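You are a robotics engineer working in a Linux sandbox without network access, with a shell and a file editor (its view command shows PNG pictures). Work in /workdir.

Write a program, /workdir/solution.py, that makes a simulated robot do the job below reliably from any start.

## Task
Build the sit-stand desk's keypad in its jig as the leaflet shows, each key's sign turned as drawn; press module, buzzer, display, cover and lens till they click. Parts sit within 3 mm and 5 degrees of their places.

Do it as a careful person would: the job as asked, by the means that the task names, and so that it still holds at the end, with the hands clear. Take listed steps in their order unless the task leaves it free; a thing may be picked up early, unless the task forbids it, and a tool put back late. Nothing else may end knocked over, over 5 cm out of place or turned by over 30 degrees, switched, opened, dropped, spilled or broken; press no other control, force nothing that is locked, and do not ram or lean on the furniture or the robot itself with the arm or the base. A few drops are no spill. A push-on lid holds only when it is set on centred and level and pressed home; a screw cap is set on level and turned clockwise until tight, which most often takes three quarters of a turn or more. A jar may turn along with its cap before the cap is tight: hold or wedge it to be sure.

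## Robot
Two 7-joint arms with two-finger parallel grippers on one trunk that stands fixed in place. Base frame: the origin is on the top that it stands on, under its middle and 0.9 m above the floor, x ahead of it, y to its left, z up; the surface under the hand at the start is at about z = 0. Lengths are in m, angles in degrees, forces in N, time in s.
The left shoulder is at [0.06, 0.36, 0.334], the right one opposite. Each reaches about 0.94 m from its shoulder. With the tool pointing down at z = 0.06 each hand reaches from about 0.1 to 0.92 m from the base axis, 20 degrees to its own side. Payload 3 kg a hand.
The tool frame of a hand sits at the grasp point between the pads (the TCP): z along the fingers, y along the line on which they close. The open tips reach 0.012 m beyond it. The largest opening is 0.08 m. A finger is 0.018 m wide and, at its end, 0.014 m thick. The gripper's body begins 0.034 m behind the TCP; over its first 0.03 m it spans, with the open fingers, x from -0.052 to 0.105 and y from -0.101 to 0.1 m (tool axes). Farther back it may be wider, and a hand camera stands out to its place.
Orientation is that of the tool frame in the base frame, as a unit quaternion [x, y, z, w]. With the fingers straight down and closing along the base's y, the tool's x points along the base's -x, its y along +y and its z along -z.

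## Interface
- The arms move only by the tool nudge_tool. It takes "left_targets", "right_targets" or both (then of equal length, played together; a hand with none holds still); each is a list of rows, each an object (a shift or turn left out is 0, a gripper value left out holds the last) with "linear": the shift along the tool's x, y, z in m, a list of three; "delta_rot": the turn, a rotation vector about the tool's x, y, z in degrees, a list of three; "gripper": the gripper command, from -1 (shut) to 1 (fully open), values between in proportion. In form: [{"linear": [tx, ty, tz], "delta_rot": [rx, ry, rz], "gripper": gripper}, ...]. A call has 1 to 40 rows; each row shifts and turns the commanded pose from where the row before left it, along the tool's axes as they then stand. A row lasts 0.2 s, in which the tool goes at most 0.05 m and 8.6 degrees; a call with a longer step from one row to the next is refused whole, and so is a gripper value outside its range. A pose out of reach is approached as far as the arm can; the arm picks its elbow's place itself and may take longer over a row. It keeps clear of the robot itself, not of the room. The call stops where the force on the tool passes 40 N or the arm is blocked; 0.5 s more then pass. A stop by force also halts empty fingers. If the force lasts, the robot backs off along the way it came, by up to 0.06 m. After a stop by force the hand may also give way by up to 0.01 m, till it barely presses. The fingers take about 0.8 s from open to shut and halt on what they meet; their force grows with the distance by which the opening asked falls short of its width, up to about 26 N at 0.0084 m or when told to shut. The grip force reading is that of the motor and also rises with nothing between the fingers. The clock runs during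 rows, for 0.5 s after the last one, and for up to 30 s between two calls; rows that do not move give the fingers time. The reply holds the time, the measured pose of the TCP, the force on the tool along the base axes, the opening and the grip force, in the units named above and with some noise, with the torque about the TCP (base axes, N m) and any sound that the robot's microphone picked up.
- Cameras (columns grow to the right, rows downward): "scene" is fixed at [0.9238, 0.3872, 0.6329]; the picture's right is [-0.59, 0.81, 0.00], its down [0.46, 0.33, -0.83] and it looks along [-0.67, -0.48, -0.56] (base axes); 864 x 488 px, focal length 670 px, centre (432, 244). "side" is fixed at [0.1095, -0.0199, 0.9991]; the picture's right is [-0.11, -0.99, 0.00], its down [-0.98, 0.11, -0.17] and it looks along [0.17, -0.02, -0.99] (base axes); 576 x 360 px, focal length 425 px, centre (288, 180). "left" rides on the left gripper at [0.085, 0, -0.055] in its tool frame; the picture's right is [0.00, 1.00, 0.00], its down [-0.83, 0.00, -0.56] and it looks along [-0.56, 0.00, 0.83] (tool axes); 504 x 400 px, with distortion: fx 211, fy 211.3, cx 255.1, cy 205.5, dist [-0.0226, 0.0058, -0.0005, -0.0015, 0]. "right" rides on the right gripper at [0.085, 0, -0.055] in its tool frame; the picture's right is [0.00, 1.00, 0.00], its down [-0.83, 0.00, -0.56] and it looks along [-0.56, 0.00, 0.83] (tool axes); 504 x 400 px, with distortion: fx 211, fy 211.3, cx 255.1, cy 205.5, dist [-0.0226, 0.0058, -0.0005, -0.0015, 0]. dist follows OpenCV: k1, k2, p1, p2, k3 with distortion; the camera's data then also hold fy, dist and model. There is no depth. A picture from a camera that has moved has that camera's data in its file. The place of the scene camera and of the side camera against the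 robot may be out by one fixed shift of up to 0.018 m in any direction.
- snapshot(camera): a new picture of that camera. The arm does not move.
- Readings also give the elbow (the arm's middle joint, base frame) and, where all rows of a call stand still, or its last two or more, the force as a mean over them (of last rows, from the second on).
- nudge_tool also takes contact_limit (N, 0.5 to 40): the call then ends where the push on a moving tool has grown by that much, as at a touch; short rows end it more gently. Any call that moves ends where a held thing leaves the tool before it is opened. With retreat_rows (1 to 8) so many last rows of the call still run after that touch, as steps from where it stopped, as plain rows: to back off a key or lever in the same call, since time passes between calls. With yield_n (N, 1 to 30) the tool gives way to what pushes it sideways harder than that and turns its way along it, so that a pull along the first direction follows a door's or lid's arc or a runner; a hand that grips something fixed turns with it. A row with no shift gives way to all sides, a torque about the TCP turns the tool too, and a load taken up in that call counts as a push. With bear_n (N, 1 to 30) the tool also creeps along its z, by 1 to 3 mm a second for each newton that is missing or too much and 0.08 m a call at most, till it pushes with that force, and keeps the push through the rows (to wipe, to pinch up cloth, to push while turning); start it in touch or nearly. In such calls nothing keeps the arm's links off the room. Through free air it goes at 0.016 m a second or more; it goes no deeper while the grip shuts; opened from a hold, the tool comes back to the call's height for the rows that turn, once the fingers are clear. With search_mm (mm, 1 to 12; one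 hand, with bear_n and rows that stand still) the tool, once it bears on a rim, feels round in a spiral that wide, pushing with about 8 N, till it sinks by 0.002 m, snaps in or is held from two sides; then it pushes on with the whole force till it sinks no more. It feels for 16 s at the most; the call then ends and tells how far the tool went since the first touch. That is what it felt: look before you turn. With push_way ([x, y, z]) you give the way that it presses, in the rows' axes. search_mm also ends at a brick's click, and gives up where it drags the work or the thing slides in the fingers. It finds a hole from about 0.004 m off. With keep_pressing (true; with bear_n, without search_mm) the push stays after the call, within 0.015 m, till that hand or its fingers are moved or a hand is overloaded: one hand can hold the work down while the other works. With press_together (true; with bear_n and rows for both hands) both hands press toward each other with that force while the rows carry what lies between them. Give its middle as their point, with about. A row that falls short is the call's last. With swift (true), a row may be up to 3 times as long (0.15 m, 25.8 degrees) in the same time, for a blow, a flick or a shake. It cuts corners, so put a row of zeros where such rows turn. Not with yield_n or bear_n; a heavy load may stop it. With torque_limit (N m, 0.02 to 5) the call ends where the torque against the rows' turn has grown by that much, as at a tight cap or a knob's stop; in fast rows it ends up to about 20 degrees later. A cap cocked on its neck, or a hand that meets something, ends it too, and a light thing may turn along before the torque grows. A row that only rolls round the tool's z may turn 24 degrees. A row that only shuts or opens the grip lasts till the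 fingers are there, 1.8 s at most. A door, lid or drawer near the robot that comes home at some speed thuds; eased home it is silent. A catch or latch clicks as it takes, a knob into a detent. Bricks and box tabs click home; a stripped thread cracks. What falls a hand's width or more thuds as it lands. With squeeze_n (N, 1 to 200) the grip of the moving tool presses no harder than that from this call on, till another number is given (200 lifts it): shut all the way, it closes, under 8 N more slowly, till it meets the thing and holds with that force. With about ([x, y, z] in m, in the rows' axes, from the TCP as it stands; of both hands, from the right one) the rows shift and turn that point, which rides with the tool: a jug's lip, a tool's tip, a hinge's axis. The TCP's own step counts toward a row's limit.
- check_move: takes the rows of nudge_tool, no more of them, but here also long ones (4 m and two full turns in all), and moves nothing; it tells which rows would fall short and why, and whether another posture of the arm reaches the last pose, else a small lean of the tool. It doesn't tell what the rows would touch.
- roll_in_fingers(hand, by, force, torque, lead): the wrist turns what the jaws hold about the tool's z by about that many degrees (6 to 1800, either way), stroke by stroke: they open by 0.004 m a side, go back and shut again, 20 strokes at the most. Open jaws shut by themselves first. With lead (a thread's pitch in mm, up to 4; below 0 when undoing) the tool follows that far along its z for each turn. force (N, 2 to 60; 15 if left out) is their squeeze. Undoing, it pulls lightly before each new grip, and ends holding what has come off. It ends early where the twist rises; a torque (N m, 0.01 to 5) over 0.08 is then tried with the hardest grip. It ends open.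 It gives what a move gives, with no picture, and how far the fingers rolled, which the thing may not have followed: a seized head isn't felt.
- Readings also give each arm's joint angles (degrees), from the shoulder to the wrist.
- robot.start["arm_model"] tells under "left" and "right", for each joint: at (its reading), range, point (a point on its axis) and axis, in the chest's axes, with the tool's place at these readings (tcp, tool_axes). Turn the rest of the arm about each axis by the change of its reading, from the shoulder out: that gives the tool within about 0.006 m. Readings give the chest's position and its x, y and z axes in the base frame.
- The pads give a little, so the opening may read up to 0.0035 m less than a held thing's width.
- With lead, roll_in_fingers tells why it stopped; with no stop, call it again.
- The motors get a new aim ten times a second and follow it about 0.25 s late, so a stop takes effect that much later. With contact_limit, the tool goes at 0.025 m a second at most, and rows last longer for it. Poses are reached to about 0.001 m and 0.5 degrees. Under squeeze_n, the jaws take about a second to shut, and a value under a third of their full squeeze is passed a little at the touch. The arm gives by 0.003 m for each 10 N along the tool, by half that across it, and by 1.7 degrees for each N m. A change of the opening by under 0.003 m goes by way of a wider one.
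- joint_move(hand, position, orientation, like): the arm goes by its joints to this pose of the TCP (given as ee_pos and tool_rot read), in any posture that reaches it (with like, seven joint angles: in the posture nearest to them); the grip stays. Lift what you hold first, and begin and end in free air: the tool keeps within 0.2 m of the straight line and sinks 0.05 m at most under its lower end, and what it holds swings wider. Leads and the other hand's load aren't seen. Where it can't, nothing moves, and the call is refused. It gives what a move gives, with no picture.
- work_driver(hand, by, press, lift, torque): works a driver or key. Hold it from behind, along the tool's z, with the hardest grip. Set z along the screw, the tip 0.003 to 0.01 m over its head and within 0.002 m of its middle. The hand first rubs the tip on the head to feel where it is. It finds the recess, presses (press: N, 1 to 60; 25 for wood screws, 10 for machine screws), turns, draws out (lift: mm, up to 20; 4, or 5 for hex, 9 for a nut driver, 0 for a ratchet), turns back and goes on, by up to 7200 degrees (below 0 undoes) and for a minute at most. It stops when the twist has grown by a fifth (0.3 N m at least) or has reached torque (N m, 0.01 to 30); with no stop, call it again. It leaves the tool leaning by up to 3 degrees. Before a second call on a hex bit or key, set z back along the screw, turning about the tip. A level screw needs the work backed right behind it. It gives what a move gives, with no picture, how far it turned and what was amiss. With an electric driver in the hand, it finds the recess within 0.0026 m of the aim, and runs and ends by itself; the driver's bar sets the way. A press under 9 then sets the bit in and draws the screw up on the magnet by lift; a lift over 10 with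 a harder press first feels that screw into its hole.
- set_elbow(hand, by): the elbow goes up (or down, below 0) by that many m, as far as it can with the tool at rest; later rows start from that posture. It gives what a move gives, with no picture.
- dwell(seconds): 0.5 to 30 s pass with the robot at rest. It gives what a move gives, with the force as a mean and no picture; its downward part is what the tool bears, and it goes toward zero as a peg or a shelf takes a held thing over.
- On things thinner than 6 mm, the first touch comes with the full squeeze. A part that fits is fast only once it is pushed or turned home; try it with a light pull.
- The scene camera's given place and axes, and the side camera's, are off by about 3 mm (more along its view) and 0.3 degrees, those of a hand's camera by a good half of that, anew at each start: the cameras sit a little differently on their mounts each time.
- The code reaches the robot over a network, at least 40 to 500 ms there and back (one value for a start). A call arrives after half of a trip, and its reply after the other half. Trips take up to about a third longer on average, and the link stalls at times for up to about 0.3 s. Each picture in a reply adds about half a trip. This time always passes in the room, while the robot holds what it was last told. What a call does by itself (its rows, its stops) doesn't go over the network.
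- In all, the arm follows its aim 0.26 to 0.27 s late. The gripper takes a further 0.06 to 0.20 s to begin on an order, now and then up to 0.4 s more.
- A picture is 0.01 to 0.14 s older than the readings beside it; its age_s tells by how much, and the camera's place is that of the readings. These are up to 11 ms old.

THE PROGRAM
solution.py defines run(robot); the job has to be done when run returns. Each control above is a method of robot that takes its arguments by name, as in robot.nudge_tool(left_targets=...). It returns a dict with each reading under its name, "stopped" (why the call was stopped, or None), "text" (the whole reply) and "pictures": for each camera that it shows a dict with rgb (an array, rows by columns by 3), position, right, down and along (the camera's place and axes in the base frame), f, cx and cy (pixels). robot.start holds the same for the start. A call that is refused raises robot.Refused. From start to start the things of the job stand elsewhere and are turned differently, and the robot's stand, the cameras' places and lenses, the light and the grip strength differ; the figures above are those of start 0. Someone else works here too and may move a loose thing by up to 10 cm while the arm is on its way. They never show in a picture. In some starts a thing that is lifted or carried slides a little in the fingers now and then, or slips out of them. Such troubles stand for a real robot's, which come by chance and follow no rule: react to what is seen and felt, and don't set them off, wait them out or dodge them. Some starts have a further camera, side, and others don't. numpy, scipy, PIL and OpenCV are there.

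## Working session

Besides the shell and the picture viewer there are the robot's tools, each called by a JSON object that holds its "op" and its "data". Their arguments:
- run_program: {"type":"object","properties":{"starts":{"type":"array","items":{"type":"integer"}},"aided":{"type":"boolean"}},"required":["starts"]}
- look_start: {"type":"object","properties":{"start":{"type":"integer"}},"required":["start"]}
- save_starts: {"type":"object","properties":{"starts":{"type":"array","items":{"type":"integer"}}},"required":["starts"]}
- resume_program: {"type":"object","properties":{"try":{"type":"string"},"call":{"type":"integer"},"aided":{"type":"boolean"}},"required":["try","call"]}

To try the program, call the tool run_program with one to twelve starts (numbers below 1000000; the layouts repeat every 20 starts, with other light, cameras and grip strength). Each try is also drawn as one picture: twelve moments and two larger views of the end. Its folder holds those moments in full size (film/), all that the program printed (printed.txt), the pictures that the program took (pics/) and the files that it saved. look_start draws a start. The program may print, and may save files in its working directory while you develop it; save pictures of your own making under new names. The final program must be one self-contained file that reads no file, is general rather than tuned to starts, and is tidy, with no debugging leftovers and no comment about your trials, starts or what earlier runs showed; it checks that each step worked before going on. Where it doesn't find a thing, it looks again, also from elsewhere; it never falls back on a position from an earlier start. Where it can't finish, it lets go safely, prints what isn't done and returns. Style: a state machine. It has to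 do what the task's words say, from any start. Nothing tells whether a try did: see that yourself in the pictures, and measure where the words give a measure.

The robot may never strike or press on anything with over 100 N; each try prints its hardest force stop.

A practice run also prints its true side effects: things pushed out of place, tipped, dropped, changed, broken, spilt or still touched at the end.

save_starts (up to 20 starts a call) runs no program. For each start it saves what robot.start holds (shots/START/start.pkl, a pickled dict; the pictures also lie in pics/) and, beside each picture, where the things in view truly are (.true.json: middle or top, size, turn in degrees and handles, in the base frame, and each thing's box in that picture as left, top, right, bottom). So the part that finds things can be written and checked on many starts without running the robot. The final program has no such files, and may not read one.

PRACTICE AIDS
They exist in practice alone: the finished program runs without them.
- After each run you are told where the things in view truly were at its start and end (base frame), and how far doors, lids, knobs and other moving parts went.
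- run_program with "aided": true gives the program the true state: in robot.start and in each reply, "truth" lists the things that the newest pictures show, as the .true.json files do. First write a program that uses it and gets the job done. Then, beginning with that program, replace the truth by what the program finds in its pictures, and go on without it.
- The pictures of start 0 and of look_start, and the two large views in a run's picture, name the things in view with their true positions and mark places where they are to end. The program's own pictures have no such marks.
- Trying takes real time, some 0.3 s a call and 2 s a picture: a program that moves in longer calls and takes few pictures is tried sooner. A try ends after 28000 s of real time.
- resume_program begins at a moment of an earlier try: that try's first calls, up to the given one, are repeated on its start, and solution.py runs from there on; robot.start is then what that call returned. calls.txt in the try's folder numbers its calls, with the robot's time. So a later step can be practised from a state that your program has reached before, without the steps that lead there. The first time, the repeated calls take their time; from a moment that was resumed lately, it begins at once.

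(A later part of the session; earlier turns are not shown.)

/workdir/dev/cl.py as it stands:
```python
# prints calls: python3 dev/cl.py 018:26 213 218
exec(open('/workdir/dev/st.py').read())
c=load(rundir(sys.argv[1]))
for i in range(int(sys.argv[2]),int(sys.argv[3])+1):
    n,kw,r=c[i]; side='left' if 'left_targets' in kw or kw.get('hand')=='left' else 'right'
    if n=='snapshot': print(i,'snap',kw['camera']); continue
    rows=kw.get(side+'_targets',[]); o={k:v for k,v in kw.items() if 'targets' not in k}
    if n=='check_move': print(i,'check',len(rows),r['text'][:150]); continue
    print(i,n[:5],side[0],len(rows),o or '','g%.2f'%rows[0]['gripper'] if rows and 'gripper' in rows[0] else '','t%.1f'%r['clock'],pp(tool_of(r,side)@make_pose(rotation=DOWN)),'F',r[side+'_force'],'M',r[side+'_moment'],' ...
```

```bash
cd /workdir && cat dev/recorder.py dev/mk.sh dev/build.sh; ls dev; grep -n "lens" runs/024_start41/log.txt | head; sed -n 398,432p runs/024_start41/log.txt | cut -c1-130
```

```text
# ================= development only
import pickle as _pickle, traceback as _tb, time as _time
_LOG = open('log.txt', 'w', buffering=1) if not globals().get('_OFFLINE') else None
def log(*a):
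    _print(*[np.round(x, 4).tolist() if isinstance(x, np.ndarray) else (round(float(x), 4) if isinstance(x, float) else x) for x in a], file=_LOG)
class _Rec:
    def __init__(s, robot):
        s._r = robot; s.start = robot.start; s.Refused = robot.Refused; s._n = 0; s.clock = 0
        s._f = open('calls.pkl', 'wb'); _pickle.dump(robot.start, s._f)
    def __getattr__(s, name):
        def call(**kw):
            r = getattr(s._r, name)(**kw); s._n += 1
            _pickle.dump((name, kw, r), s._f); s._f.flush()
            lines = [l for l in r['text'].split('\n') if not l.startswith(('left_', 'right_', 'chest', 'clock', 'taken', 'left joints', 'right joints'))]
            lines = [l for l in lines if 'changed by as much' not in l and not l.startswith('stops so far')]
            if lines and name != 'snapshot' and not (name == 'check_move' and 'short' not in r['text']):
                log(f'   [{s._n} {name[:5]}]', ' | '.join(lines)[:(130 if name == 'check_move' else 260)])
            s.last = r; s.clock = r.get('clock', s.clock)
            if r.get('truth'): s.truth = r['truth']
            return r
        return call
_run = run
def run(robot):
    rec = _Rec(robot); t0 = _time.time(); c0 = _time.process_time()
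    globals()['REC'] = rec
    try:
        _run(rec)
    except Exception:
        log(_tb.format_exc()); _print(_tb.format_exc()[-600:])
    log('real s', round(_time.time() - t0), 'cpu s', round(_time.process_time() - c0), 'calls', rec._n)
#!/bin/bash
cd /workdir; dev/build.sh src/[a-z]_*.py dev/trace.py dev/recorder.py
#!/bin/bash
# usage: build.sh [files after the library...]
cd /workdir; cat "$@" > solution.py; python3 -m py_compile solution.py && wc -l solution.py
P1.pkl
P2.pkl
__pycache__
build.sh
cal4.pkl
calls.py
cl.py
common.py
data.py
e1.py
e2.py
e3.py
e4.py
e5.py
e6.py
ed.py
explib.py
fit0.py
geo.py
ih.py
j1.py
k1.py
lib.py
m1.py
m2.py
m3.py
m4.py
m5.py
m6.py
mk.sh
mont.py
p1.py
p2.py
p3.py
q1.py
q2.py
q3.py
q4.py
r1.py
r2.py
r3.py
recorder.py
replay.py
s1.py
s2.py
s3.py
s4.py
s5.py
st.py
summ.py
sv.py
t1.py
t10.py
t11.py
t2.py
t3.py
t4.py
t5.py
t6.py
t7.py
t8.py
t9.py
trace.py
x19.py
x21.py
x22.py
zz.py
14:   found lens 340.34 -211.92 16.84 -0.00 -0.00 90.12 0.56
399:CHOOSE_GRASP #818 t=831.9 cpu=57 left lens
400:   plan left lens direct cost 0.8 open 41 grasp 340.34 -211.92 30.64 -0.00 -0.00 -89.88
401:INSPECT #820 t=831.9 cpu=57 left lens
402:   measure lens 339.66 -211.68 16.77 -0.00 0.00 90.68 0.62 moved 0.7 2
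403:CHOOSE_GRASP #828 t=839.8 cpu=57 left lens
404:   plan left lens direct cost -0.9 open 41 grasp 339.66 -211.68 30.57 -0.00 0.00 -89.32
405:PICK #829 t=839.8 cpu=57 left lens
413:CARRY #839 t=852.7 cpu=57 left lens
417:INSERT #842 t=856.0 cpu=57 left lens
NEXT_STEP #818 t=831.9 cpu=57 left cover
CHOOSE_GRASP #818 t=831.9 cpu=57 left lens
   plan left lens direct cost 0.8 open 41 grasp 340.34 -211.92 30.64 -0.00 -0.00 -89.88
INSPECT #820 t=831.9 cpu=57 left lens
   measure lens 339.66 -211.68 16.77 -0.00 0.00 90.68 0.62 moved 0.7 2
CHOOSE_GRASP #828 t=839.8 cpu=57 left lens
   plan left lens direct cost -0.9 open 41 grasp 339.66 -211.68 30.57 -0.00 0.00 -89.32
PICK #829 t=839.8 cpu=57 left lens
   feel True  {'limit': 4, 'step': 0.004} 338.90 -211.20 38.30 0.16 -0.32 -89.60 [-0.2, 1.0, 0.1]
   settle [0.3, 0.2, -0.5] 0.4
   feel True  {'limit': 4} 339.70 -211.60 29.40 0.16 0.16 -89.03 [0.3, 0.4, -0.1]
   settle [0.0, -0.2, 0.9] 0.4
   settle [0.2, 0.1, 0.3] 0.1
   closed 25.9
   feel True  {'limit': 8, 'step': 0.004} 340.50 -211.90 42.80 0.08 -0.08 -89.35 [0.5, 0.2, 0.3]
CARRY #839 t=852.7 cpu=57 left lens
   inhand [-0.3, 0.1, -0.5] [0.0, -0.9, -0.0] 0.59 54
   inhand [0.2, 0.0, -0.1] [0.0, -2.5, -0.0] 0.61 55
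   guide cover -0.97 0.67 0.79 0.00 -0.00 -0.67
INSERT #842 t=856.0 cpu=57 left lens
   settle [0.1, -0.2, 0.2] 0.6
   feel False   -0.03 -0.03 1.08 0.33 -0.40 0.12 [0.3, -0.8, 1.5]
   bear None 14  -0.42 0.35 2.98 0.25 -0.48 0.12 [-0.5, -1.3, -0.9]
CHECK #851 t=867.4 cpu=57 left lens
   guide cover -0.62 0.32 0.78 0.00 -0.01 -0.66
   placed lens 1.11 -0.55 0.98 0.72 -1.26 0.25 0.49 2
PRESS #856 t=870.2 cpu=58 left lens
   [860 nudge] heard: snap
   feel False   262.10 118.80 46.70 0.24 0.24 -90.89 [0.8, -0.6, 0.2]
   [861 nudge] heard: pop
   bear None 22  262.50 118.80 47.20 0.00 0.16 -90.89 [-0.1, 0.2, 0.0]
CHECK #864 t=882.9 cpu=58 left lens
   guide cover -0.83 0.54 0.73 0.00 -0.01 -0.64
   placed lens 1.15 -0.70 -0.34 0.30 -0.95 0.31 0.53 2
NEXT_STEP #869 t=885.8 cpu=58 left lens
```

```bash
cd /workdir && sed -n 422,458p runs/024_start59/log.txt | cut -c1-130; python3 dev/cl.py 024:59 738 756 | cut -c1-200; tail -22 runs/024_start59/calls.txt | cut -c1-150
```

```text
NEXT_STEP #708 t=743.9 cpu=45 left cover
CHOOSE_GRASP #708 t=743.9 cpu=45 left lens
   plan left lens direct cost 0.8 open 41 grasp 339.99 -212.16 31.09 0.00 0.00 -89.92
INSPECT #710 t=743.9 cpu=45 left lens
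   measure lens 339.85 -212.37 16.96 -0.00 0.00 89.80 0.77 moved 0.4 2
CHOOSE_GRASP #718 t=751.3 cpu=46 left lens
   plan left lens direct cost -0.9 open 41 grasp 339.85 -212.37 30.76 -0.00 0.00 -90.20
PICK #719 t=751.3 cpu=46 left lens
   feel True  {'limit': 4, 'step': 0.004} 339.60 -212.20 39.10 -0.32 -0.16 -90.16 [0.1, -0.6, -0.2]
   settle [0.7, 1.0, 0.5] 0.3
   feel True  {'limit': 4} 340.90 -211.50 31.60 0.49 -0.00 -90.16 [0.3, -0.7, -1.2]
   settle [0.7, -0.0, 0.6] 0.3
   settle [-0.1, 0.2, -0.1] 0.4
   closed 25.8
   feel True  {'limit': 8, 'step': 0.004} 340.80 -212.60 42.40 -0.32 -0.16 -90.16 [0.0, -0.9, 0.1]
CARRY #729 t=764.2 cpu=46 left lens
   inhand [-0.3, -0.0, 0.0] [0.0, -0.7, -0.0] 0.73 52
   inhand [-0.8, -0.0, 0.5] [0.0, -1.0, -0.0] 0.75 53
   guide cover -0.05 0.01 0.80 0.00 0.00 -0.97
INSERT #732 t=767.4 cpu=46 left lens
   settle [0.3, 0.5, -0.7] 0.1
   feel False   -0.51 0.22 1.76 -0.08 0.08 -0.07 [-0.4, 0.0, -0.6]
   bear None 14  -0.18 0.46 2.46 0.09 -0.08 -0.15 [-0.4, -0.4, 1.0]
CHECK #741 t=778.8 cpu=46 left lens
   guide cover -0.45 0.18 0.81 0.00 -0.00 -1.04
   placed lens 0.61 -0.04 2.03 0.45 -0.54 0.27 0.44 2
PRESS #746 t=781.6 cpu=46 left lens
   [750 nudge] heard: snap
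   feel False   261.60 117.90 46.70 -0.00 -0.16 -90.81 [0.0, 0.3, -0.4]
   [751 nudge] heard: pop
   bear None 22  261.30 117.60 48.00 -0.08 -0.08 -90.81 [-0.4, 0.7, -0.4]
CHECK #754 t=793.8 cpu=46 left lens
   guide cover -0.14 0.01 0.81 0.00 -0.01 -0.96
   placed lens 0.45 -0.41 0.55 -0.23 -0.65 0.41 0.51 2
NEXT_STEP #759 t=796.8 cpu=46 left lens
LEAVE #759 t=796.8 cpu=46 left 
PRINT The keypad is built.
738 nudge l 8 {'bear_n': 14}  t775.0 261.80 118.30 42.50 -0.41 -0.08 -91.21 F [-1.4, 1.5, 11.4] M [0.05, 0.04, 0.04] o25.8 35.0 [25, 11, 14, 166, -43, 4, -10]  
739 nudge l 1   t775.9 262.00 118.00 43.60 -0.41 -0.08 -91.21 F [-0.4, -0.4, 1.0] M [-0.02, 0.01, 0.03] o25.8 35.6 [24, 11, 15, 166, -43, 4, -10]  
740 nudge l 3  g-0.18 t777.6 262.00 118.00 43.50 -0.41 -0.08 -91.21 F [0.1, -1.0, 0.0] M [0.02, 0.02, -0.02] o33.0 0.0 [24, 11, 15, 166, -43, 4, -10]  
741 nudge l 2   t778.8 261.70 118.80 78.60 -0.49 0.01 -91.21 F [0.2, 0.9, 0.2] M [0.0, -0.03, 0.0] o33.0 0.2 [2, 0, 49, 171, 4, 9, -44]  
742 snap left
743 check 7 every row is in reach
744 check 8 every row is in reach
745 nudge l 8   t781.6 261.60 86.40 81.30 24.90 -0.52 -91.24 F [0.2, 0.5, 0.2] M [0.05, 0.01, -0.01] o33.0 0.1 [15, 11, 41, 151, -29, 46, -9]  
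746 snap left
747 nudge l 3  g-1.00 t783.5 261.60 86.40 81.30 24.90 -0.52 -91.24 F [-0.4, 0.5, 0.3] M [-0.02, 0.02, -0.04] o0.0 29.6 [15, 11, 41, 151, -29, 46, -9]  
748 check 8 every row is in reach
749 nudge l 8   t785.9 261.80 117.50 57.40 -0.08 -0.24 -90.81 F [0.5, -0.3, 0.0] M [0.03, 0.0, -0.04] o0.0 30.1 [7, 8, 32, 167, -38, 7, -13]  
750 nudge l 7 {'contact_limit': 3}  t787.8 261.60 117.90 46.70 -0.00 -0.16 -90.81 F [0.0, 0.3, -0.4] M [0.01, -0.01, -0.01] o0.0 29.6 [14, 11, 24, 166, -48, 6, -6] stopped in row 6 (left hand): the fo
751 nudge l 8 {'bear_n': 22}  t790.0 261.90 117.60 45.90 -0.16 -0.32 -90.81 F [-1.3, 2.8, 21.6] M [0.03, 0.06, -0.02] o0.0 29.0 [15, 12, 22, 165, -50, 6, -4]  pop
752 nudge l 1   t790.9 261.30 117.60 48.00 -0.08 -0.08 -90.81 F [-0.4, 0.7, -0.4] M [0.0, 0.0, 0.01] o0.0 29.3 [13, 11, 25, 166, -47, 6, -7]  
753 nudge l 2   t792.2 261.40 118.60 82.30 -0.32 0.16 -90.97 F [0.2, 0.0, -0.8] M [-0.01, -0.02, -0.01] o0.0 30.0 [-6, -2, 59, 171, 12, 10, -50]  
754 nudge l 3  g0.17 t793.8 261.40 118.40 82.50 -0.32 0.00 -90.97 F [0.0, 0.6, 0.2] M [0.0, -0.03, 0.02] o47.3 0.1 [-5, -2, 59, 171, 12, 11, -49]  
755 snap left
756 check 7 every row is in reach
740 777.6 s nudge_tool
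741 778.8 s nudge_tool
742 778.9 s snapshot
743 779.1 s check_move
744 779.2 s check_move
745 781.6 s nudge_tool
746 781.7 s snapshot
747 783.5 s nudge_tool
748 783.6 s check_move
749 785.9 s nudge_tool
750 787.8 s nudge_tool
751 790.0 s nudge_tool
752 790.9 s nudge_tool
753 792.2 s nudge_tool
754 793.8 s nudge_tool
755 793.9 s snapshot
756 794.1 s check_move
757 794.2 s check_move
758 796.8 s nudge_tool
759 796.9 s snapshot
760 797.2 s check_move
761 802.5 s nudge_tool
```

```bash
cd /workdir && wc -l src/*.py && cat src/h_job.py
```

```text
   133 src/a_geometry.py
   244 src/b_shapes.py
   217 src/c_vision.py
   197 src/d_search.py
   247 src/e_bench.py
   207 src/f_arm.py
   319 src/g_plan.py
   545 src/h_job.py
  2109 total


# ---------------------------------------------------------------- the job

# Where each hand's camera looks straight down from, for the left arm; the right one is its mirror image.
SURVEY_SPOTS = [(0.36, 0.38), (0.26, 0.28), (0.23, 0.19), (0.23, 0.08), (0.23, -0.03),
                (0.41, -0.03), (0.41, 0.08), (0.41, 0.19), (0.41, 0.30)]
SCAN_SHIFTS = (-0.025, 0.025, 0.05, 0.0)        # of these spots, each time that they are gone over again
OVERHEAD = 34       # the pitch at which the camera looks straight down
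SAME_POSE, LIKE_POSE = (2 * MM, 3), (4 * MM, 20)        # in distance and degrees
COVERS = {FRAME: (DOME,), COVER: (ARROW, SIT, STAND)}


class State(Enum):
    CLEAR_VIEW = auto()
    FIND_LEAFLET = auto()
    SURVEY = auto()
    NEXT_STEP = auto()
    REVIEW = auto()
    SEARCH = auto()
    CHOOSE_GRASP = auto()
    RECONSIDER = auto()
    INSPECT = auto()
    PICK = auto()
    CARRY = auto()
    INSERT = auto()
    LAY_DOWN = auto()
    CHECK = auto()
    PRESS = auto()
    RECOVER = auto()
    LEAVE = auto()
    END = auto()


# How often a state may come up within one step before the job gives up.
LIMITS = {State.SURVEY: 3, State.SEARCH: 24, State.RECONSIDER: 4, State.INSPECT: 30, State.INSERT: 12,
          State.LAY_DOWN: 12, State.CHECK: 16, State.RECOVER: 12}


class Job:
    """The state machine. Each state is a method of the same name that returns the next state."""

    def __init__(self, robot):
        self.arms = [Arm(robot, 'right'), Arm(robot, 'left')]
        self.bench = Bench()
        self.planner = Planner(self.bench, self.arms)
        self.step = self.plan = None
        self.held = self.grip = None        # the thing in the hand, and its pose in the tool frame
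        self.inspected = None               # the thing that was last measured from close by
        self.placed = None                  # the thing that lies at the step's place and is yet to be checked
        self.astray = None                  # where a thing was last, if it has just gone missing
        self.barred = []                    # arms and tool poses that went wrong or are out of reach
        self.unmovable = []                 # things for which there was no other spot
        self.sag = 0.0                      # how far the held thing seems to have slid toward the fingertips
        self.scans = self.misses = self.presses = self.clicks_before = 0
        self.visits = Counter()

    def run(self):
        state = State.CLEAR_VIEW
        while state is not State.END:
            self.visits[state] += 1
            if self.visits[state] > LIMITS.get(state, np.inf):
                state = State.LEAVE
            try:
                state = getattr(self, state.name.lower())()
            except Trouble as trouble:
                print(f'{self.step.kind.name if self.step else "Preparing"}: {trouble}')
                state = State.RECOVER

    # -------- moving and looking

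    def use(self, arm):
        """Puts the other arm out of the way."""
        if arm is not self.arm:
            self.park()
            self.arm = arm

    def park(self):
        if not self.arm.resting:
            self.loosen()
            self.travel(self.arm.rest)

    def go(self, *goals, **options):
        if not self.arm.move(*goals, **options):
            raise Trouble(self.arm.stopped or 'the hand did not arrive')

    def reach(self, goal):
        """Takes the hand to a goal by the first free route that the arm can follow. Tells whether it got there."""
        arm = self.arm
        for failed in range(3):
            routes = self.planner.routes(arm, goal, arm.width, self.held, self.grip)
            route = next((route for route in itertools.islice(routes, failed, 6) if arm.can_reach(*route)), None)
            if route is None:
                break
            if arm.move(*route):
                return True
            if arm.stopped:
                raise Trouble(arm.stopped)
        return False

    def travel(self, goal):
        if not self.reach(goal):
            self.unwind()
            if not self.reach(goal):
                raise Trouble('no free way for the hand')

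    def unwind(self):
        """Works the hand up and out into the open as far as the arm lets it, and there takes up an easy posture."""
        arm, points = self.arm, hand_points(self.arm.width, self.held, self.grip)
        middle = tool_pose((0.38, 0.15 * arm.sign, 0.3), 0)
        onward = [lambda pose: shifted(pose, 0.05 * Z), arm.roomy, inward,
                  lambda pose: make_pose(middle[:3, 3], pose[:3, :3])]
        for further in onward * 2:
            goal = further(arm.aim)
            if (gap_between(arm.aim, middle)[0] > 0.05 and gap_between(arm.aim, goal)[0] > 5 * MM
                    and self.planner.is_free_way(arm, arm.aim, [goal, goal], points, MM)):
                arm.move(goal)
        if arm.pose[2, 3] > 0.15:
            arm.move_by_joints(middle)

    def loosen(self):
        if self.arm.wound_up:
            self.unwind()

    def can_work_at(self, tool):
        arm, above = self.arm, backed_off(tool, HOVER)
        return any(arm.can_reach(by_way(arm.aim), by_way(above), above, tool) for by_way in (arm.roomy, inward))

    def is_barred(self, plan):
        return (plan.seat is None and plan.thing in self.unmovable
                or any(arm is plan.arm and np.less(gap_between(pose, tool), near).all()
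                       for arm, pose, near in self.barred for tool in plan.tools))

    def is_in_reach(self, plan):
        self.use(plan.arm)
        for tool in [plan.grasp] if self.inspected is plan.thing else plan.tools:
            if not self.can_work_at(tool):
                self.barred.append((plan.arm, tool, SAME_POSE))
                return False
        return True

    def look_from(self, poses):
        """A picture from the first of the poses that the hand can take; the list is empty if there is none."""
        for pose in poses:
            if (self.arm.strain(pose, self.arm.width) < 3
                    and self.planner.fits(pose, self.arm.width, self.bench.obstacles(), margin=5 * MM)
                    and self.can_work_at(pose) and self.reach(pose)):
                return [self.arm.look()]
        return []

    def look_at(self, point, pitch):
        yaw = self.arm.wrist(self.arm.aim)[0]
        return self.look_from(looking_at(point, yaw + more, pitch, 0.14) for more in (0, 90, -90))

    def second_look(self, point, tool):
        """A picture of a point from another side than the camera has with the tool at a pose."""
        yaw, lean, _ = self.arm.wrist(tool)
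        pitch = lean @ turn(Z, yaw) @ Y
        pitches = [other for other in (25, 10, 0, 40, -10) if abs(other - pitch) > 18]
        poses = [looking_at(point, yaw + more, other, distance)
                 for more in (0, 30, -30) for other in pitches for distance in (0.14, 0.17)]
        return self.look_from(poses + [backed_off(tool, 2.5 * HOVER)])

    def scan(self, shift=0.0):
        """Pictures of the whole work place, taken by both hands."""
        views = []
        for arm in sorted(self.arms, key=lambda arm: arm.resting):
            self.use(arm)
            if arm.width < 0.07:
                arm.set_width(FULL_OPENING)
            own = []
            for x, y in SURVEY_SPOTS:
                own += self.look_from(looking_at((x + more, (y + shift) * arm.sign, 0), -90 * arm.sign, OVERHEAD, 0.21)
                                      for more in (0, 0.03, 0.06, -0.03))
            if own:
                arm.mount.balance(own)
            views += own
        if not views:
            raise Trouble('the hands cannot look over the work place')
        return views

    def look_around(self, point):
        if self.arm.width < 0.05:
            self.arm.set_width(FULL_OPENING)
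        yaws = self.arm.wrist(self.arm.aim)[0], -90 * self.arm.sign
        return [view for shift in (0.05 * Y, -0.05 * Y)
                for view in self.look_from(looking_at(point + shift + more * X, yaw, OVERHEAD, 0.17)
                                           for more in (0, -0.05, 0.05) for yaw in yaws)]

    def calibrate(self):
        """Measures the jig and how the working hand's camera sits, from several sides."""
        arm, bench, views = self.arm, self.bench, []
        for yaw, pitch, distance in ((90, 30, 0.16), (90, 0, 0.13), (180, 0, 0.13), (0, -10, 0.15), (0, 30, 0.16)):
            views += self.look_from([looking_at(bench.jig[:3, 3], -yaw * arm.sign, pitch, distance)])
        fit = fit_shape(JIG.shape, bench.jig, views, (5, 5, 0.1, 0.1, 0.1, 2), (8, 6, 4, 3, 2, 1.5), mount=arm.mount)
        if len(views) < 2 or fit.score < 0.6:
            raise Trouble('the jig cannot be measured')
        return fit.pose

    # -------- states: getting to know the work place

    def clear_view(self):
        for arm in self.arms:
            self.arm = arm
            x, y, z = arm.pose[:3, 3]
            self.go(tool_pose((x, y, max(z, 0.35)), 0), tool_pose((min(x, 0.38), y, 0.35), 0), arm.rest)
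            if arm.opening < 0.075:
                arm.set_width(FULL_OPENING)
        return State.FIND_LEAFLET

    def find_leaflet(self):
        for arm, pitch in itertools.product(self.arms, (-10, -20)):
            self.use(arm)
            views = [view for y in (0.12, -0.08)
                     for view in self.look_from([tool_pose((0.34, y * arm.sign, 0.22), 0, pitch)])]
            self.bench.leaflet = len(views) == 2 and locate_leaflet(*views) or None
            if self.bench.leaflet:
                return State.SURVEY
        print('The leaflet is not to be seen.')
        return State.LEAVE

    def survey(self):
        bench = self.bench
        views = self.scan(0.03 * (self.visits[State.SURVEY] - 1))
        bench.mat = locate_mat(views)
        bench.jig = bench.mat and bench.find_jig(views)
        if bench.jig is None:
            return State.SURVEY
        jigs = []
        for arm in sorted(self.arms, key=lambda arm: arm.resting):
            self.use(arm)
            jigs.append(self.calibrate())
        bench.jig = flat_pose([*np.mean(jigs, axis=0)[:2, 3], JIG_TOP], np.mean([yaw_of(jig) for jig in jigs]))
        for view in views:
            view.remount()
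        bench.mat = locate_mat(views)
        bench.search(views, bench.missing())
        return State.NEXT_STEP

    def next_step(self):
        self.step = next((step for step in STEPS if step not in self.bench.built), None)
        self.visits.clear()
        self.barred, self.unmovable, self.scans, self.presses = [], [], 0, 0
        if self.step is None:
            return State.LEAVE
        self.loosen()
        return State.REVIEW if self.step.kind in COVERS else State.CHOOSE_GRASP

    def review(self):
        """Looks over the parts that only lie in their places, before the next one covers them."""
        bench, arm = self.bench, self.arm
        steps = [step for step in bench.built if step.kind in COVERS[self.step.kind]]
        middle = np.mean([bench.place_of(step)[:3, 3] for step in steps], axis=0)
        if arm.width < 0.05:
            arm.set_width(0.06)
        views = self.look_at(middle, OVERHEAD) + self.look_at(middle, 5)
        for step in steps if views else ():
            thing = bench.measure_placed(step, views)
            if thing.score < 0.3 or np.greater(bench.offset(step, thing), (2.5 * MM, 2.5 * MM, 8)).any():
                print(f'{step.kind.name}: it is no longer in its place')
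                del bench.built[step]
                bench.loose += [thing] * (thing.score > FOUND)
        return State.CHOOSE_GRASP if all(step in bench.built for step in steps) else State.NEXT_STEP

    def search(self):
        """Looks for the missing parts: around where one went astray, or else everywhere."""
        bench, point = self.bench, self.astray
        self.astray = self.inspected = None
        if point is None and self.scans == len(SCAN_SHIFTS):
            print(f'The {self.step.kind.name} is not to be found.')
            return State.LEAVE
        self.loosen()
        if point is None:
            self.scans += 1
            views = self.scan(SCAN_SHIFTS[self.scans - 1])
        else:
            views = self.look_around(point)
        if views:
            bench.drop_vanished(views)
            if point is None and self.scans % 2 == 0:
                bench.mistaken.clear()
            for on_things in (False, True):
                bench.search(views, bench.missing(), on_things)
        return State.CHOOSE_GRASP

    # -------- states: taking a part

    def choose_grasp(self):
        bench, step = self.bench, self.step
        things = [thing for thing in bench.loose if thing.kind is step.kind]
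        if not things or self.astray is not None:
            return State.SEARCH
        for thing in things:
            if self.presses == 0 and bench.is_on_place(step, thing) and self.look_at(thing.centre, 10):
                self.placed, self.clicks_before = thing, self.arm.clicks
                return State.CHECK
        for plans in self.planner.plans(step, things):
            for plan in itertools.islice(itertools.filterfalse(self.is_barred, plans), 20):
                if self.is_in_reach(plan):
                    self.plan = plan
                    distance, angle = gap_between(self.arm.pose, backed_off(plan.grasp, HOVER))
                    ready = self.inspected is plan.thing and distance < 0.012 and angle < 12
                    return State.PICK if ready else State.INSPECT
        self.astray = things[0].centre
        return State.RECONSIDER

    def reconsider(self):
        """With no way to take a part, starts afresh: from an easy posture, and with a new look at it."""
        print(f'{self.step.kind.name}: there is no way to take it')
        self.unwind()
        self.bench.loose = [thing for thing in self.bench.loose if thing.kind is not self.step.kind]
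        self.barred, self.scans = [], 0
        return State.SEARCH

    def inspect(self):
        plan, arm, bench = self.plan, self.arm, self.bench
        thing, hover = plan.thing, backed_off(plan.grasp, HOVER)
        self.inspected = None
        if abs(arm.width - plan.opening) > 4 * MM:
            arm.set_width(plan.opening)
        views = self.second_look(thing.centre, plan.grasp)
        if not self.reach(hover):
            self.barred.append((arm, plan.grasp, SAME_POSE))
            return State.CHOOSE_GRASP
        views.append(arm.look())
        known = [thing, *bench.loose]
        bench.measure(thing, views)
        bench.drop_vanished(views[-1:])
        self.astray = next((other.centre for other in known if other not in bench.loose), None)
        if thing in bench.loose:
            self.inspected, self.scans = thing, 0
        return State.CHOOSE_GRASP

    def pick(self):
        plan, arm = self.plan, self.arm
        thing, self.inspected = plan.thing, None
        if abs(arm.width - plan.opening) > 3 * MM:
            arm.set_width(plan.opening)
        self.go(backed_off(plan.grasp, HOVER))
        self.barred.append((arm, plan.grasp, LIKE_POSE))
        if not arm.feel(plan.grasp[:3, 2] * (HOVER - 8 * MM), limit=4, step=4 * MM):
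            raise Trouble('the fingers met something on the way down')
        arm.settle(backed_off(plan.grasp, 8 * MM), gains=(0.7, 0.4))
        if arm.feel(plan.grasp[:3, 2] * 8 * MM, limit=4):
            for _ in range(4):
                if gap_between(arm.pose, plan.grasp)[0] > 0.9 * MM:
                    arm.settle(plan.grasp, gains=(0.5,))
        elif gap_between(arm.pose, plan.grasp)[0] > 2.5 * MM:
            raise Trouble('the fingers met something on the way down')
        bite = apply(thing.pose, thing.kind.shape.skin)[:, 2].max() - apply(plan.grasp, TIP * Z)[2]
        if bite < 2 * MM and thing.kind is BOARD:
            arm.feel((bite - 2.6 * MM) * Z, limit=2, step=MM)
        arm.grip()
        grip = inverse(arm.pose) @ thing.pose if plan.bar else grip_of(thing, arm.pose)
        width = plan.bar or width_in(thing.kind, grip)
        if not -4 * MM < arm.opening - width < (2 if plan.seat is not None else 6) * MM:
            arm.set_width(plan.opening)
            raise Trouble('the fingers did not close on it')
        self.held, self.grip, arm.width = thing, grip, max(width, arm.opening)
        self.bench.loose.remove(thing)
        self.misses = self.presses = 0
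        if not arm.feel(12 * MM * Z, limit=8, step=4 * MM):
            raise Trouble(arm.stopped or 'it does not come up')
        self.barred.pop()
        return State.LAY_DOWN if plan.seat is None else State.CARRY

    def reach_free_spot(self):
        layings = self.planner.layings(self.arm, self.held, self.grip, self.arm.width)
        return any(self.can_work_at(tool) and self.reach(shifted(tool, 12 * MM * Z))
                   for tool in itertools.islice(layings, 12))

    def lay_down(self):
        arm, held, bench = self.arm, self.held, self.bench
        if not self.reach_free_spot():
            self.unwind()
            if not self.reach_free_spot():
                print(f'{held.kind.name}: there is no free spot for it, so it goes back')
                self.unmovable.append(held)
                self.travel(shifted(held.pose @ inverse(self.grip), 12 * MM * Z))
        lowest = apply(arm.pose, hand_points(arm.width, held, self.grip))[:, 2].min()
        if arm.feel(-7 * MM * Z):
            arm.feel(-Z * (lowest - 4 * MM), step=MM)
        self.release(10 * MM)
        if tilt_of(held.pose) > 8:
            bench.loose.remove(held)
            self.astray = held.centre
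        return State.CHOOSE_GRASP

    def release(self, spare):
        """Lets the held thing go, which makes it a loose thing again, and backs off as far as the arm can."""
        arm = self.arm
        self.held.pose = arm.pose @ self.grip
        self.bench.loose.append(self.held)
        self.held = None
        arm.set_width(arm.width + spare)
        arm.move(backed_off(arm.aim, HOVER), step=0.02)

    # -------- states: putting a part in

    def tool_goal(self):
        return self.bench.place_of(self.step) @ inverse(self.step.pose) @ self.plan.seat @ inverse(self.grip)

    def carry(self):
        arm, step = self.arm, self.step
        hover = shifted(self.tool_goal(), Z * (step.entry + 18) * MM)
        if gap_between(arm.pose, hover)[0] < 0.03:
            self.go(hover)
        else:
            self.travel(hover)
        view = arm.look()
        fit = self.measure_held(view)
        expected, centre = view.tool @ self.grip, step.kind.shape.centre
        distance, angle = gap_between(expected, fit.pose)
        if step.kind.small:
            rays = unit(np.array([apply(expected, centre), apply(fit.pose, centre)]) - view.eye)
            distance = np.linalg.norm(rays[1] - rays[0]) * np.linalg.norm(expected[:3, 3] - view.eye)
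        if abs(arm.opening - arm.width) > 4 * MM or fit.score < 0.25:
            raise Trouble('it is not in the fingers as it was')
        if distance > 1.7 * MM or angle > (10 if step.kind.small else 1):
            print(f'{step.kind.name}: it has slid in the fingers')
            self.grip = inverse(view.tool) @ fit.pose
            self.misses += 1
            can_go_on = (not step.kind.small and self.misses < 4 and angle < 15
                         and self.planner.has_room(step, self.tool_goal(), arm.width))
            return State.CARRY if can_go_on else State.LAY_DOWN
        self.sag = max(0.0, (apply(fit.pose, centre) - apply(expected, centre)) @ view.tool[:3, 2])
        self.bench.line_up(step.guide, [view], step.kind.shape.blocks_at(view.tool @ self.grip, 1 * MM))
        return State.INSERT

    def measure_held(self, view):
        """The held part as it sits in the fingers, between which it can only slide and pivot."""
        shape, axes, expected = self.held.kind.shape, view.tool[:3, :3], view.tool @ self.grip
        starts = [slide(shape, shape.turned(expected, turn(self.grip[1, :3], pitch)), [view], 6 * MM,
                        axes=(0.3 * axes[:, 0], axes[:, 2])).pose for pitch in (0, -3, 3, -7, 7, -14, 14)]
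        plain, *others = [fit_shape(shape, start, [view], (0.5, 0.2, 1.0, 0.1, 3, 0.1), (3, 2, 1.5), axes=axes)
                          for start in [expected, *starts]]
        return max([plain] + [fit for fit in others if fit.score > plain.score + 0.1], key=lambda fit: fit.score)

    def insert(self):
        arm, step = self.arm, self.step
        goal = self.tool_goal()
        rest = max(min(self.sag, 2 * MM), self.bench.place_of(step)[2, 3] + step.floor * MM - apply(goal, TIP * Z)[2])
        self.clicks_before = arm.clicks

        def is_above(height):
            return arm.clicks == self.clicks_before and arm.pose[2, 3] - goal[2, 3] - rest > height

        def lower():
            arm.feel(Z * (goal[2, 3] - 3 * MM - arm.pose[2, 3]))

        above = shifted(goal, Z * (step.entry + 2) * MM)
        self.go(above, step=0.01)
        arm.settle(above)
        lower()
        for radius in (0.8 * MM, 1.4 * MM):
            if is_above(0.9 * MM):
                arm.wiggle(goal[:3, 3], radius)
                lower()
        if is_above(1.4 * MM) and step.kind is not DOME:
            arm.bear(8, search_mm=3)
        if is_above(1.4 * MM):
            print(f'{step.kind.name}: it does not go in')
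            self.go(shifted(arm.aim, Z * (step.entry + 4) * MM), step=0.004)
            self.misses += 1
            if self.misses < 2:
                return State.CARRY
            self.astray = self.bench.place_of(step)[:3, 3]
            return State.LAY_DOWN
        if step.clicks:
            arm.bear(14)
        self.placed = self.held
        self.release(6 * MM)
        return State.CHECK

    def check(self):
        arm, step, bench = self.arm, self.step, self.bench
        place = bench.place_of(step)
        thing = bench.measure_placed(step, [arm.look()] + self.second_look(place[:3, 3], arm.aim))
        bench.loose.remove(self.placed)
        on_place = thing.score > 0.4 and bench.is_on_place(step, thing)
        home = on_place and np.less(bench.offset(step, thing), (2 * MM, 1.5 * MM, 4.5)).all()
        if (arm.clicks > self.clicks_before or home and self.presses == 2) if step.clicks else home:
            bench.record(step, thing.pose if home else bench.place_of(step))
            return State.NEXT_STEP
        if on_place or thing.score > FOUND:
            bench.loose.append(thing)
            self.placed = thing
        else:
            self.astray = place[:3, 3]
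        if on_place and self.presses < 2:
            return State.PRESS
        raise Trouble('it is not home')

    def press(self):
        arm, step = self.arm, self.step
        size, place = step.kind.shape.size, self.bench.place_of(step)
        self.presses += 1
        arm.set_width(max(0.0, size[1] - 0.026) if size[1] > 0.03 else 0.0)
        yaw = min((yaw_of(place), yaw_of(place) + 180), key=lambda yaw: arm.effort(tool_pose(place[:3, 3], yaw)))
        for share in (0,) if step.kind.small else (0, -0.42, 0.42):
            top = tool_pose(apply(place, (share * size[0], 0, size[2] + TIP)), yaw)
            self.travel(shifted(top, 10 * MM * Z))
            arm.feel(-14 * MM * Z)
            arm.bear(22 if step.clicks else 6)
            self.go(backed_off(arm.aim, HOVER), step=0.02)
        arm.set_width(size[1] + 0.02)
        return State.CHECK

    # -------- states: when it goes wrong, and the end

    def recover(self):
        arm = self.arm
        if self.bench.jig is None or self.step is None:
            arm.move(backed_off(arm.aim, 0.02))
            return State.SURVEY if self.bench.leaflet else State.CLEAR_VIEW
        if self.held:
            arm.send([{}] * 3, arm.aim)
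            if arm.opening > arm.width - 4 * MM:
                return State.LAY_DOWN
            self.held, self.astray = None, arm.pose[:3, 3] * [1, 1, 0]
            arm.set_width(arm.width + 6 * MM)
        arm.move(backed_off(arm.aim, max(0.0, CARRY_HEIGHT + TIP - arm.pose[2, 3])), step=0.01)
        self.inspected = None
        return State.CHOOSE_GRASP

    def leave(self):
        arm = self.arm
        if self.held:
            arm.feel(-Z * arm.pose[2, 3])
            arm.set_width(arm.width + 8 * MM)
            self.held = None
            arm.move(backed_off(arm.aim, HOVER), step=0.02)
        try:
            self.park()
        except Trouble:
            arm.move(shifted(arm.aim, 0.1 * Z))
        left = [step.kind.name for step in STEPS if step not in self.bench.built]
        print('Not done: ' + ', '.join(left) if left else 'The keypad is built.')
        return State.END


def run(robot):
    cv2.setNumThreads(1)
    Job(robot).run()
```

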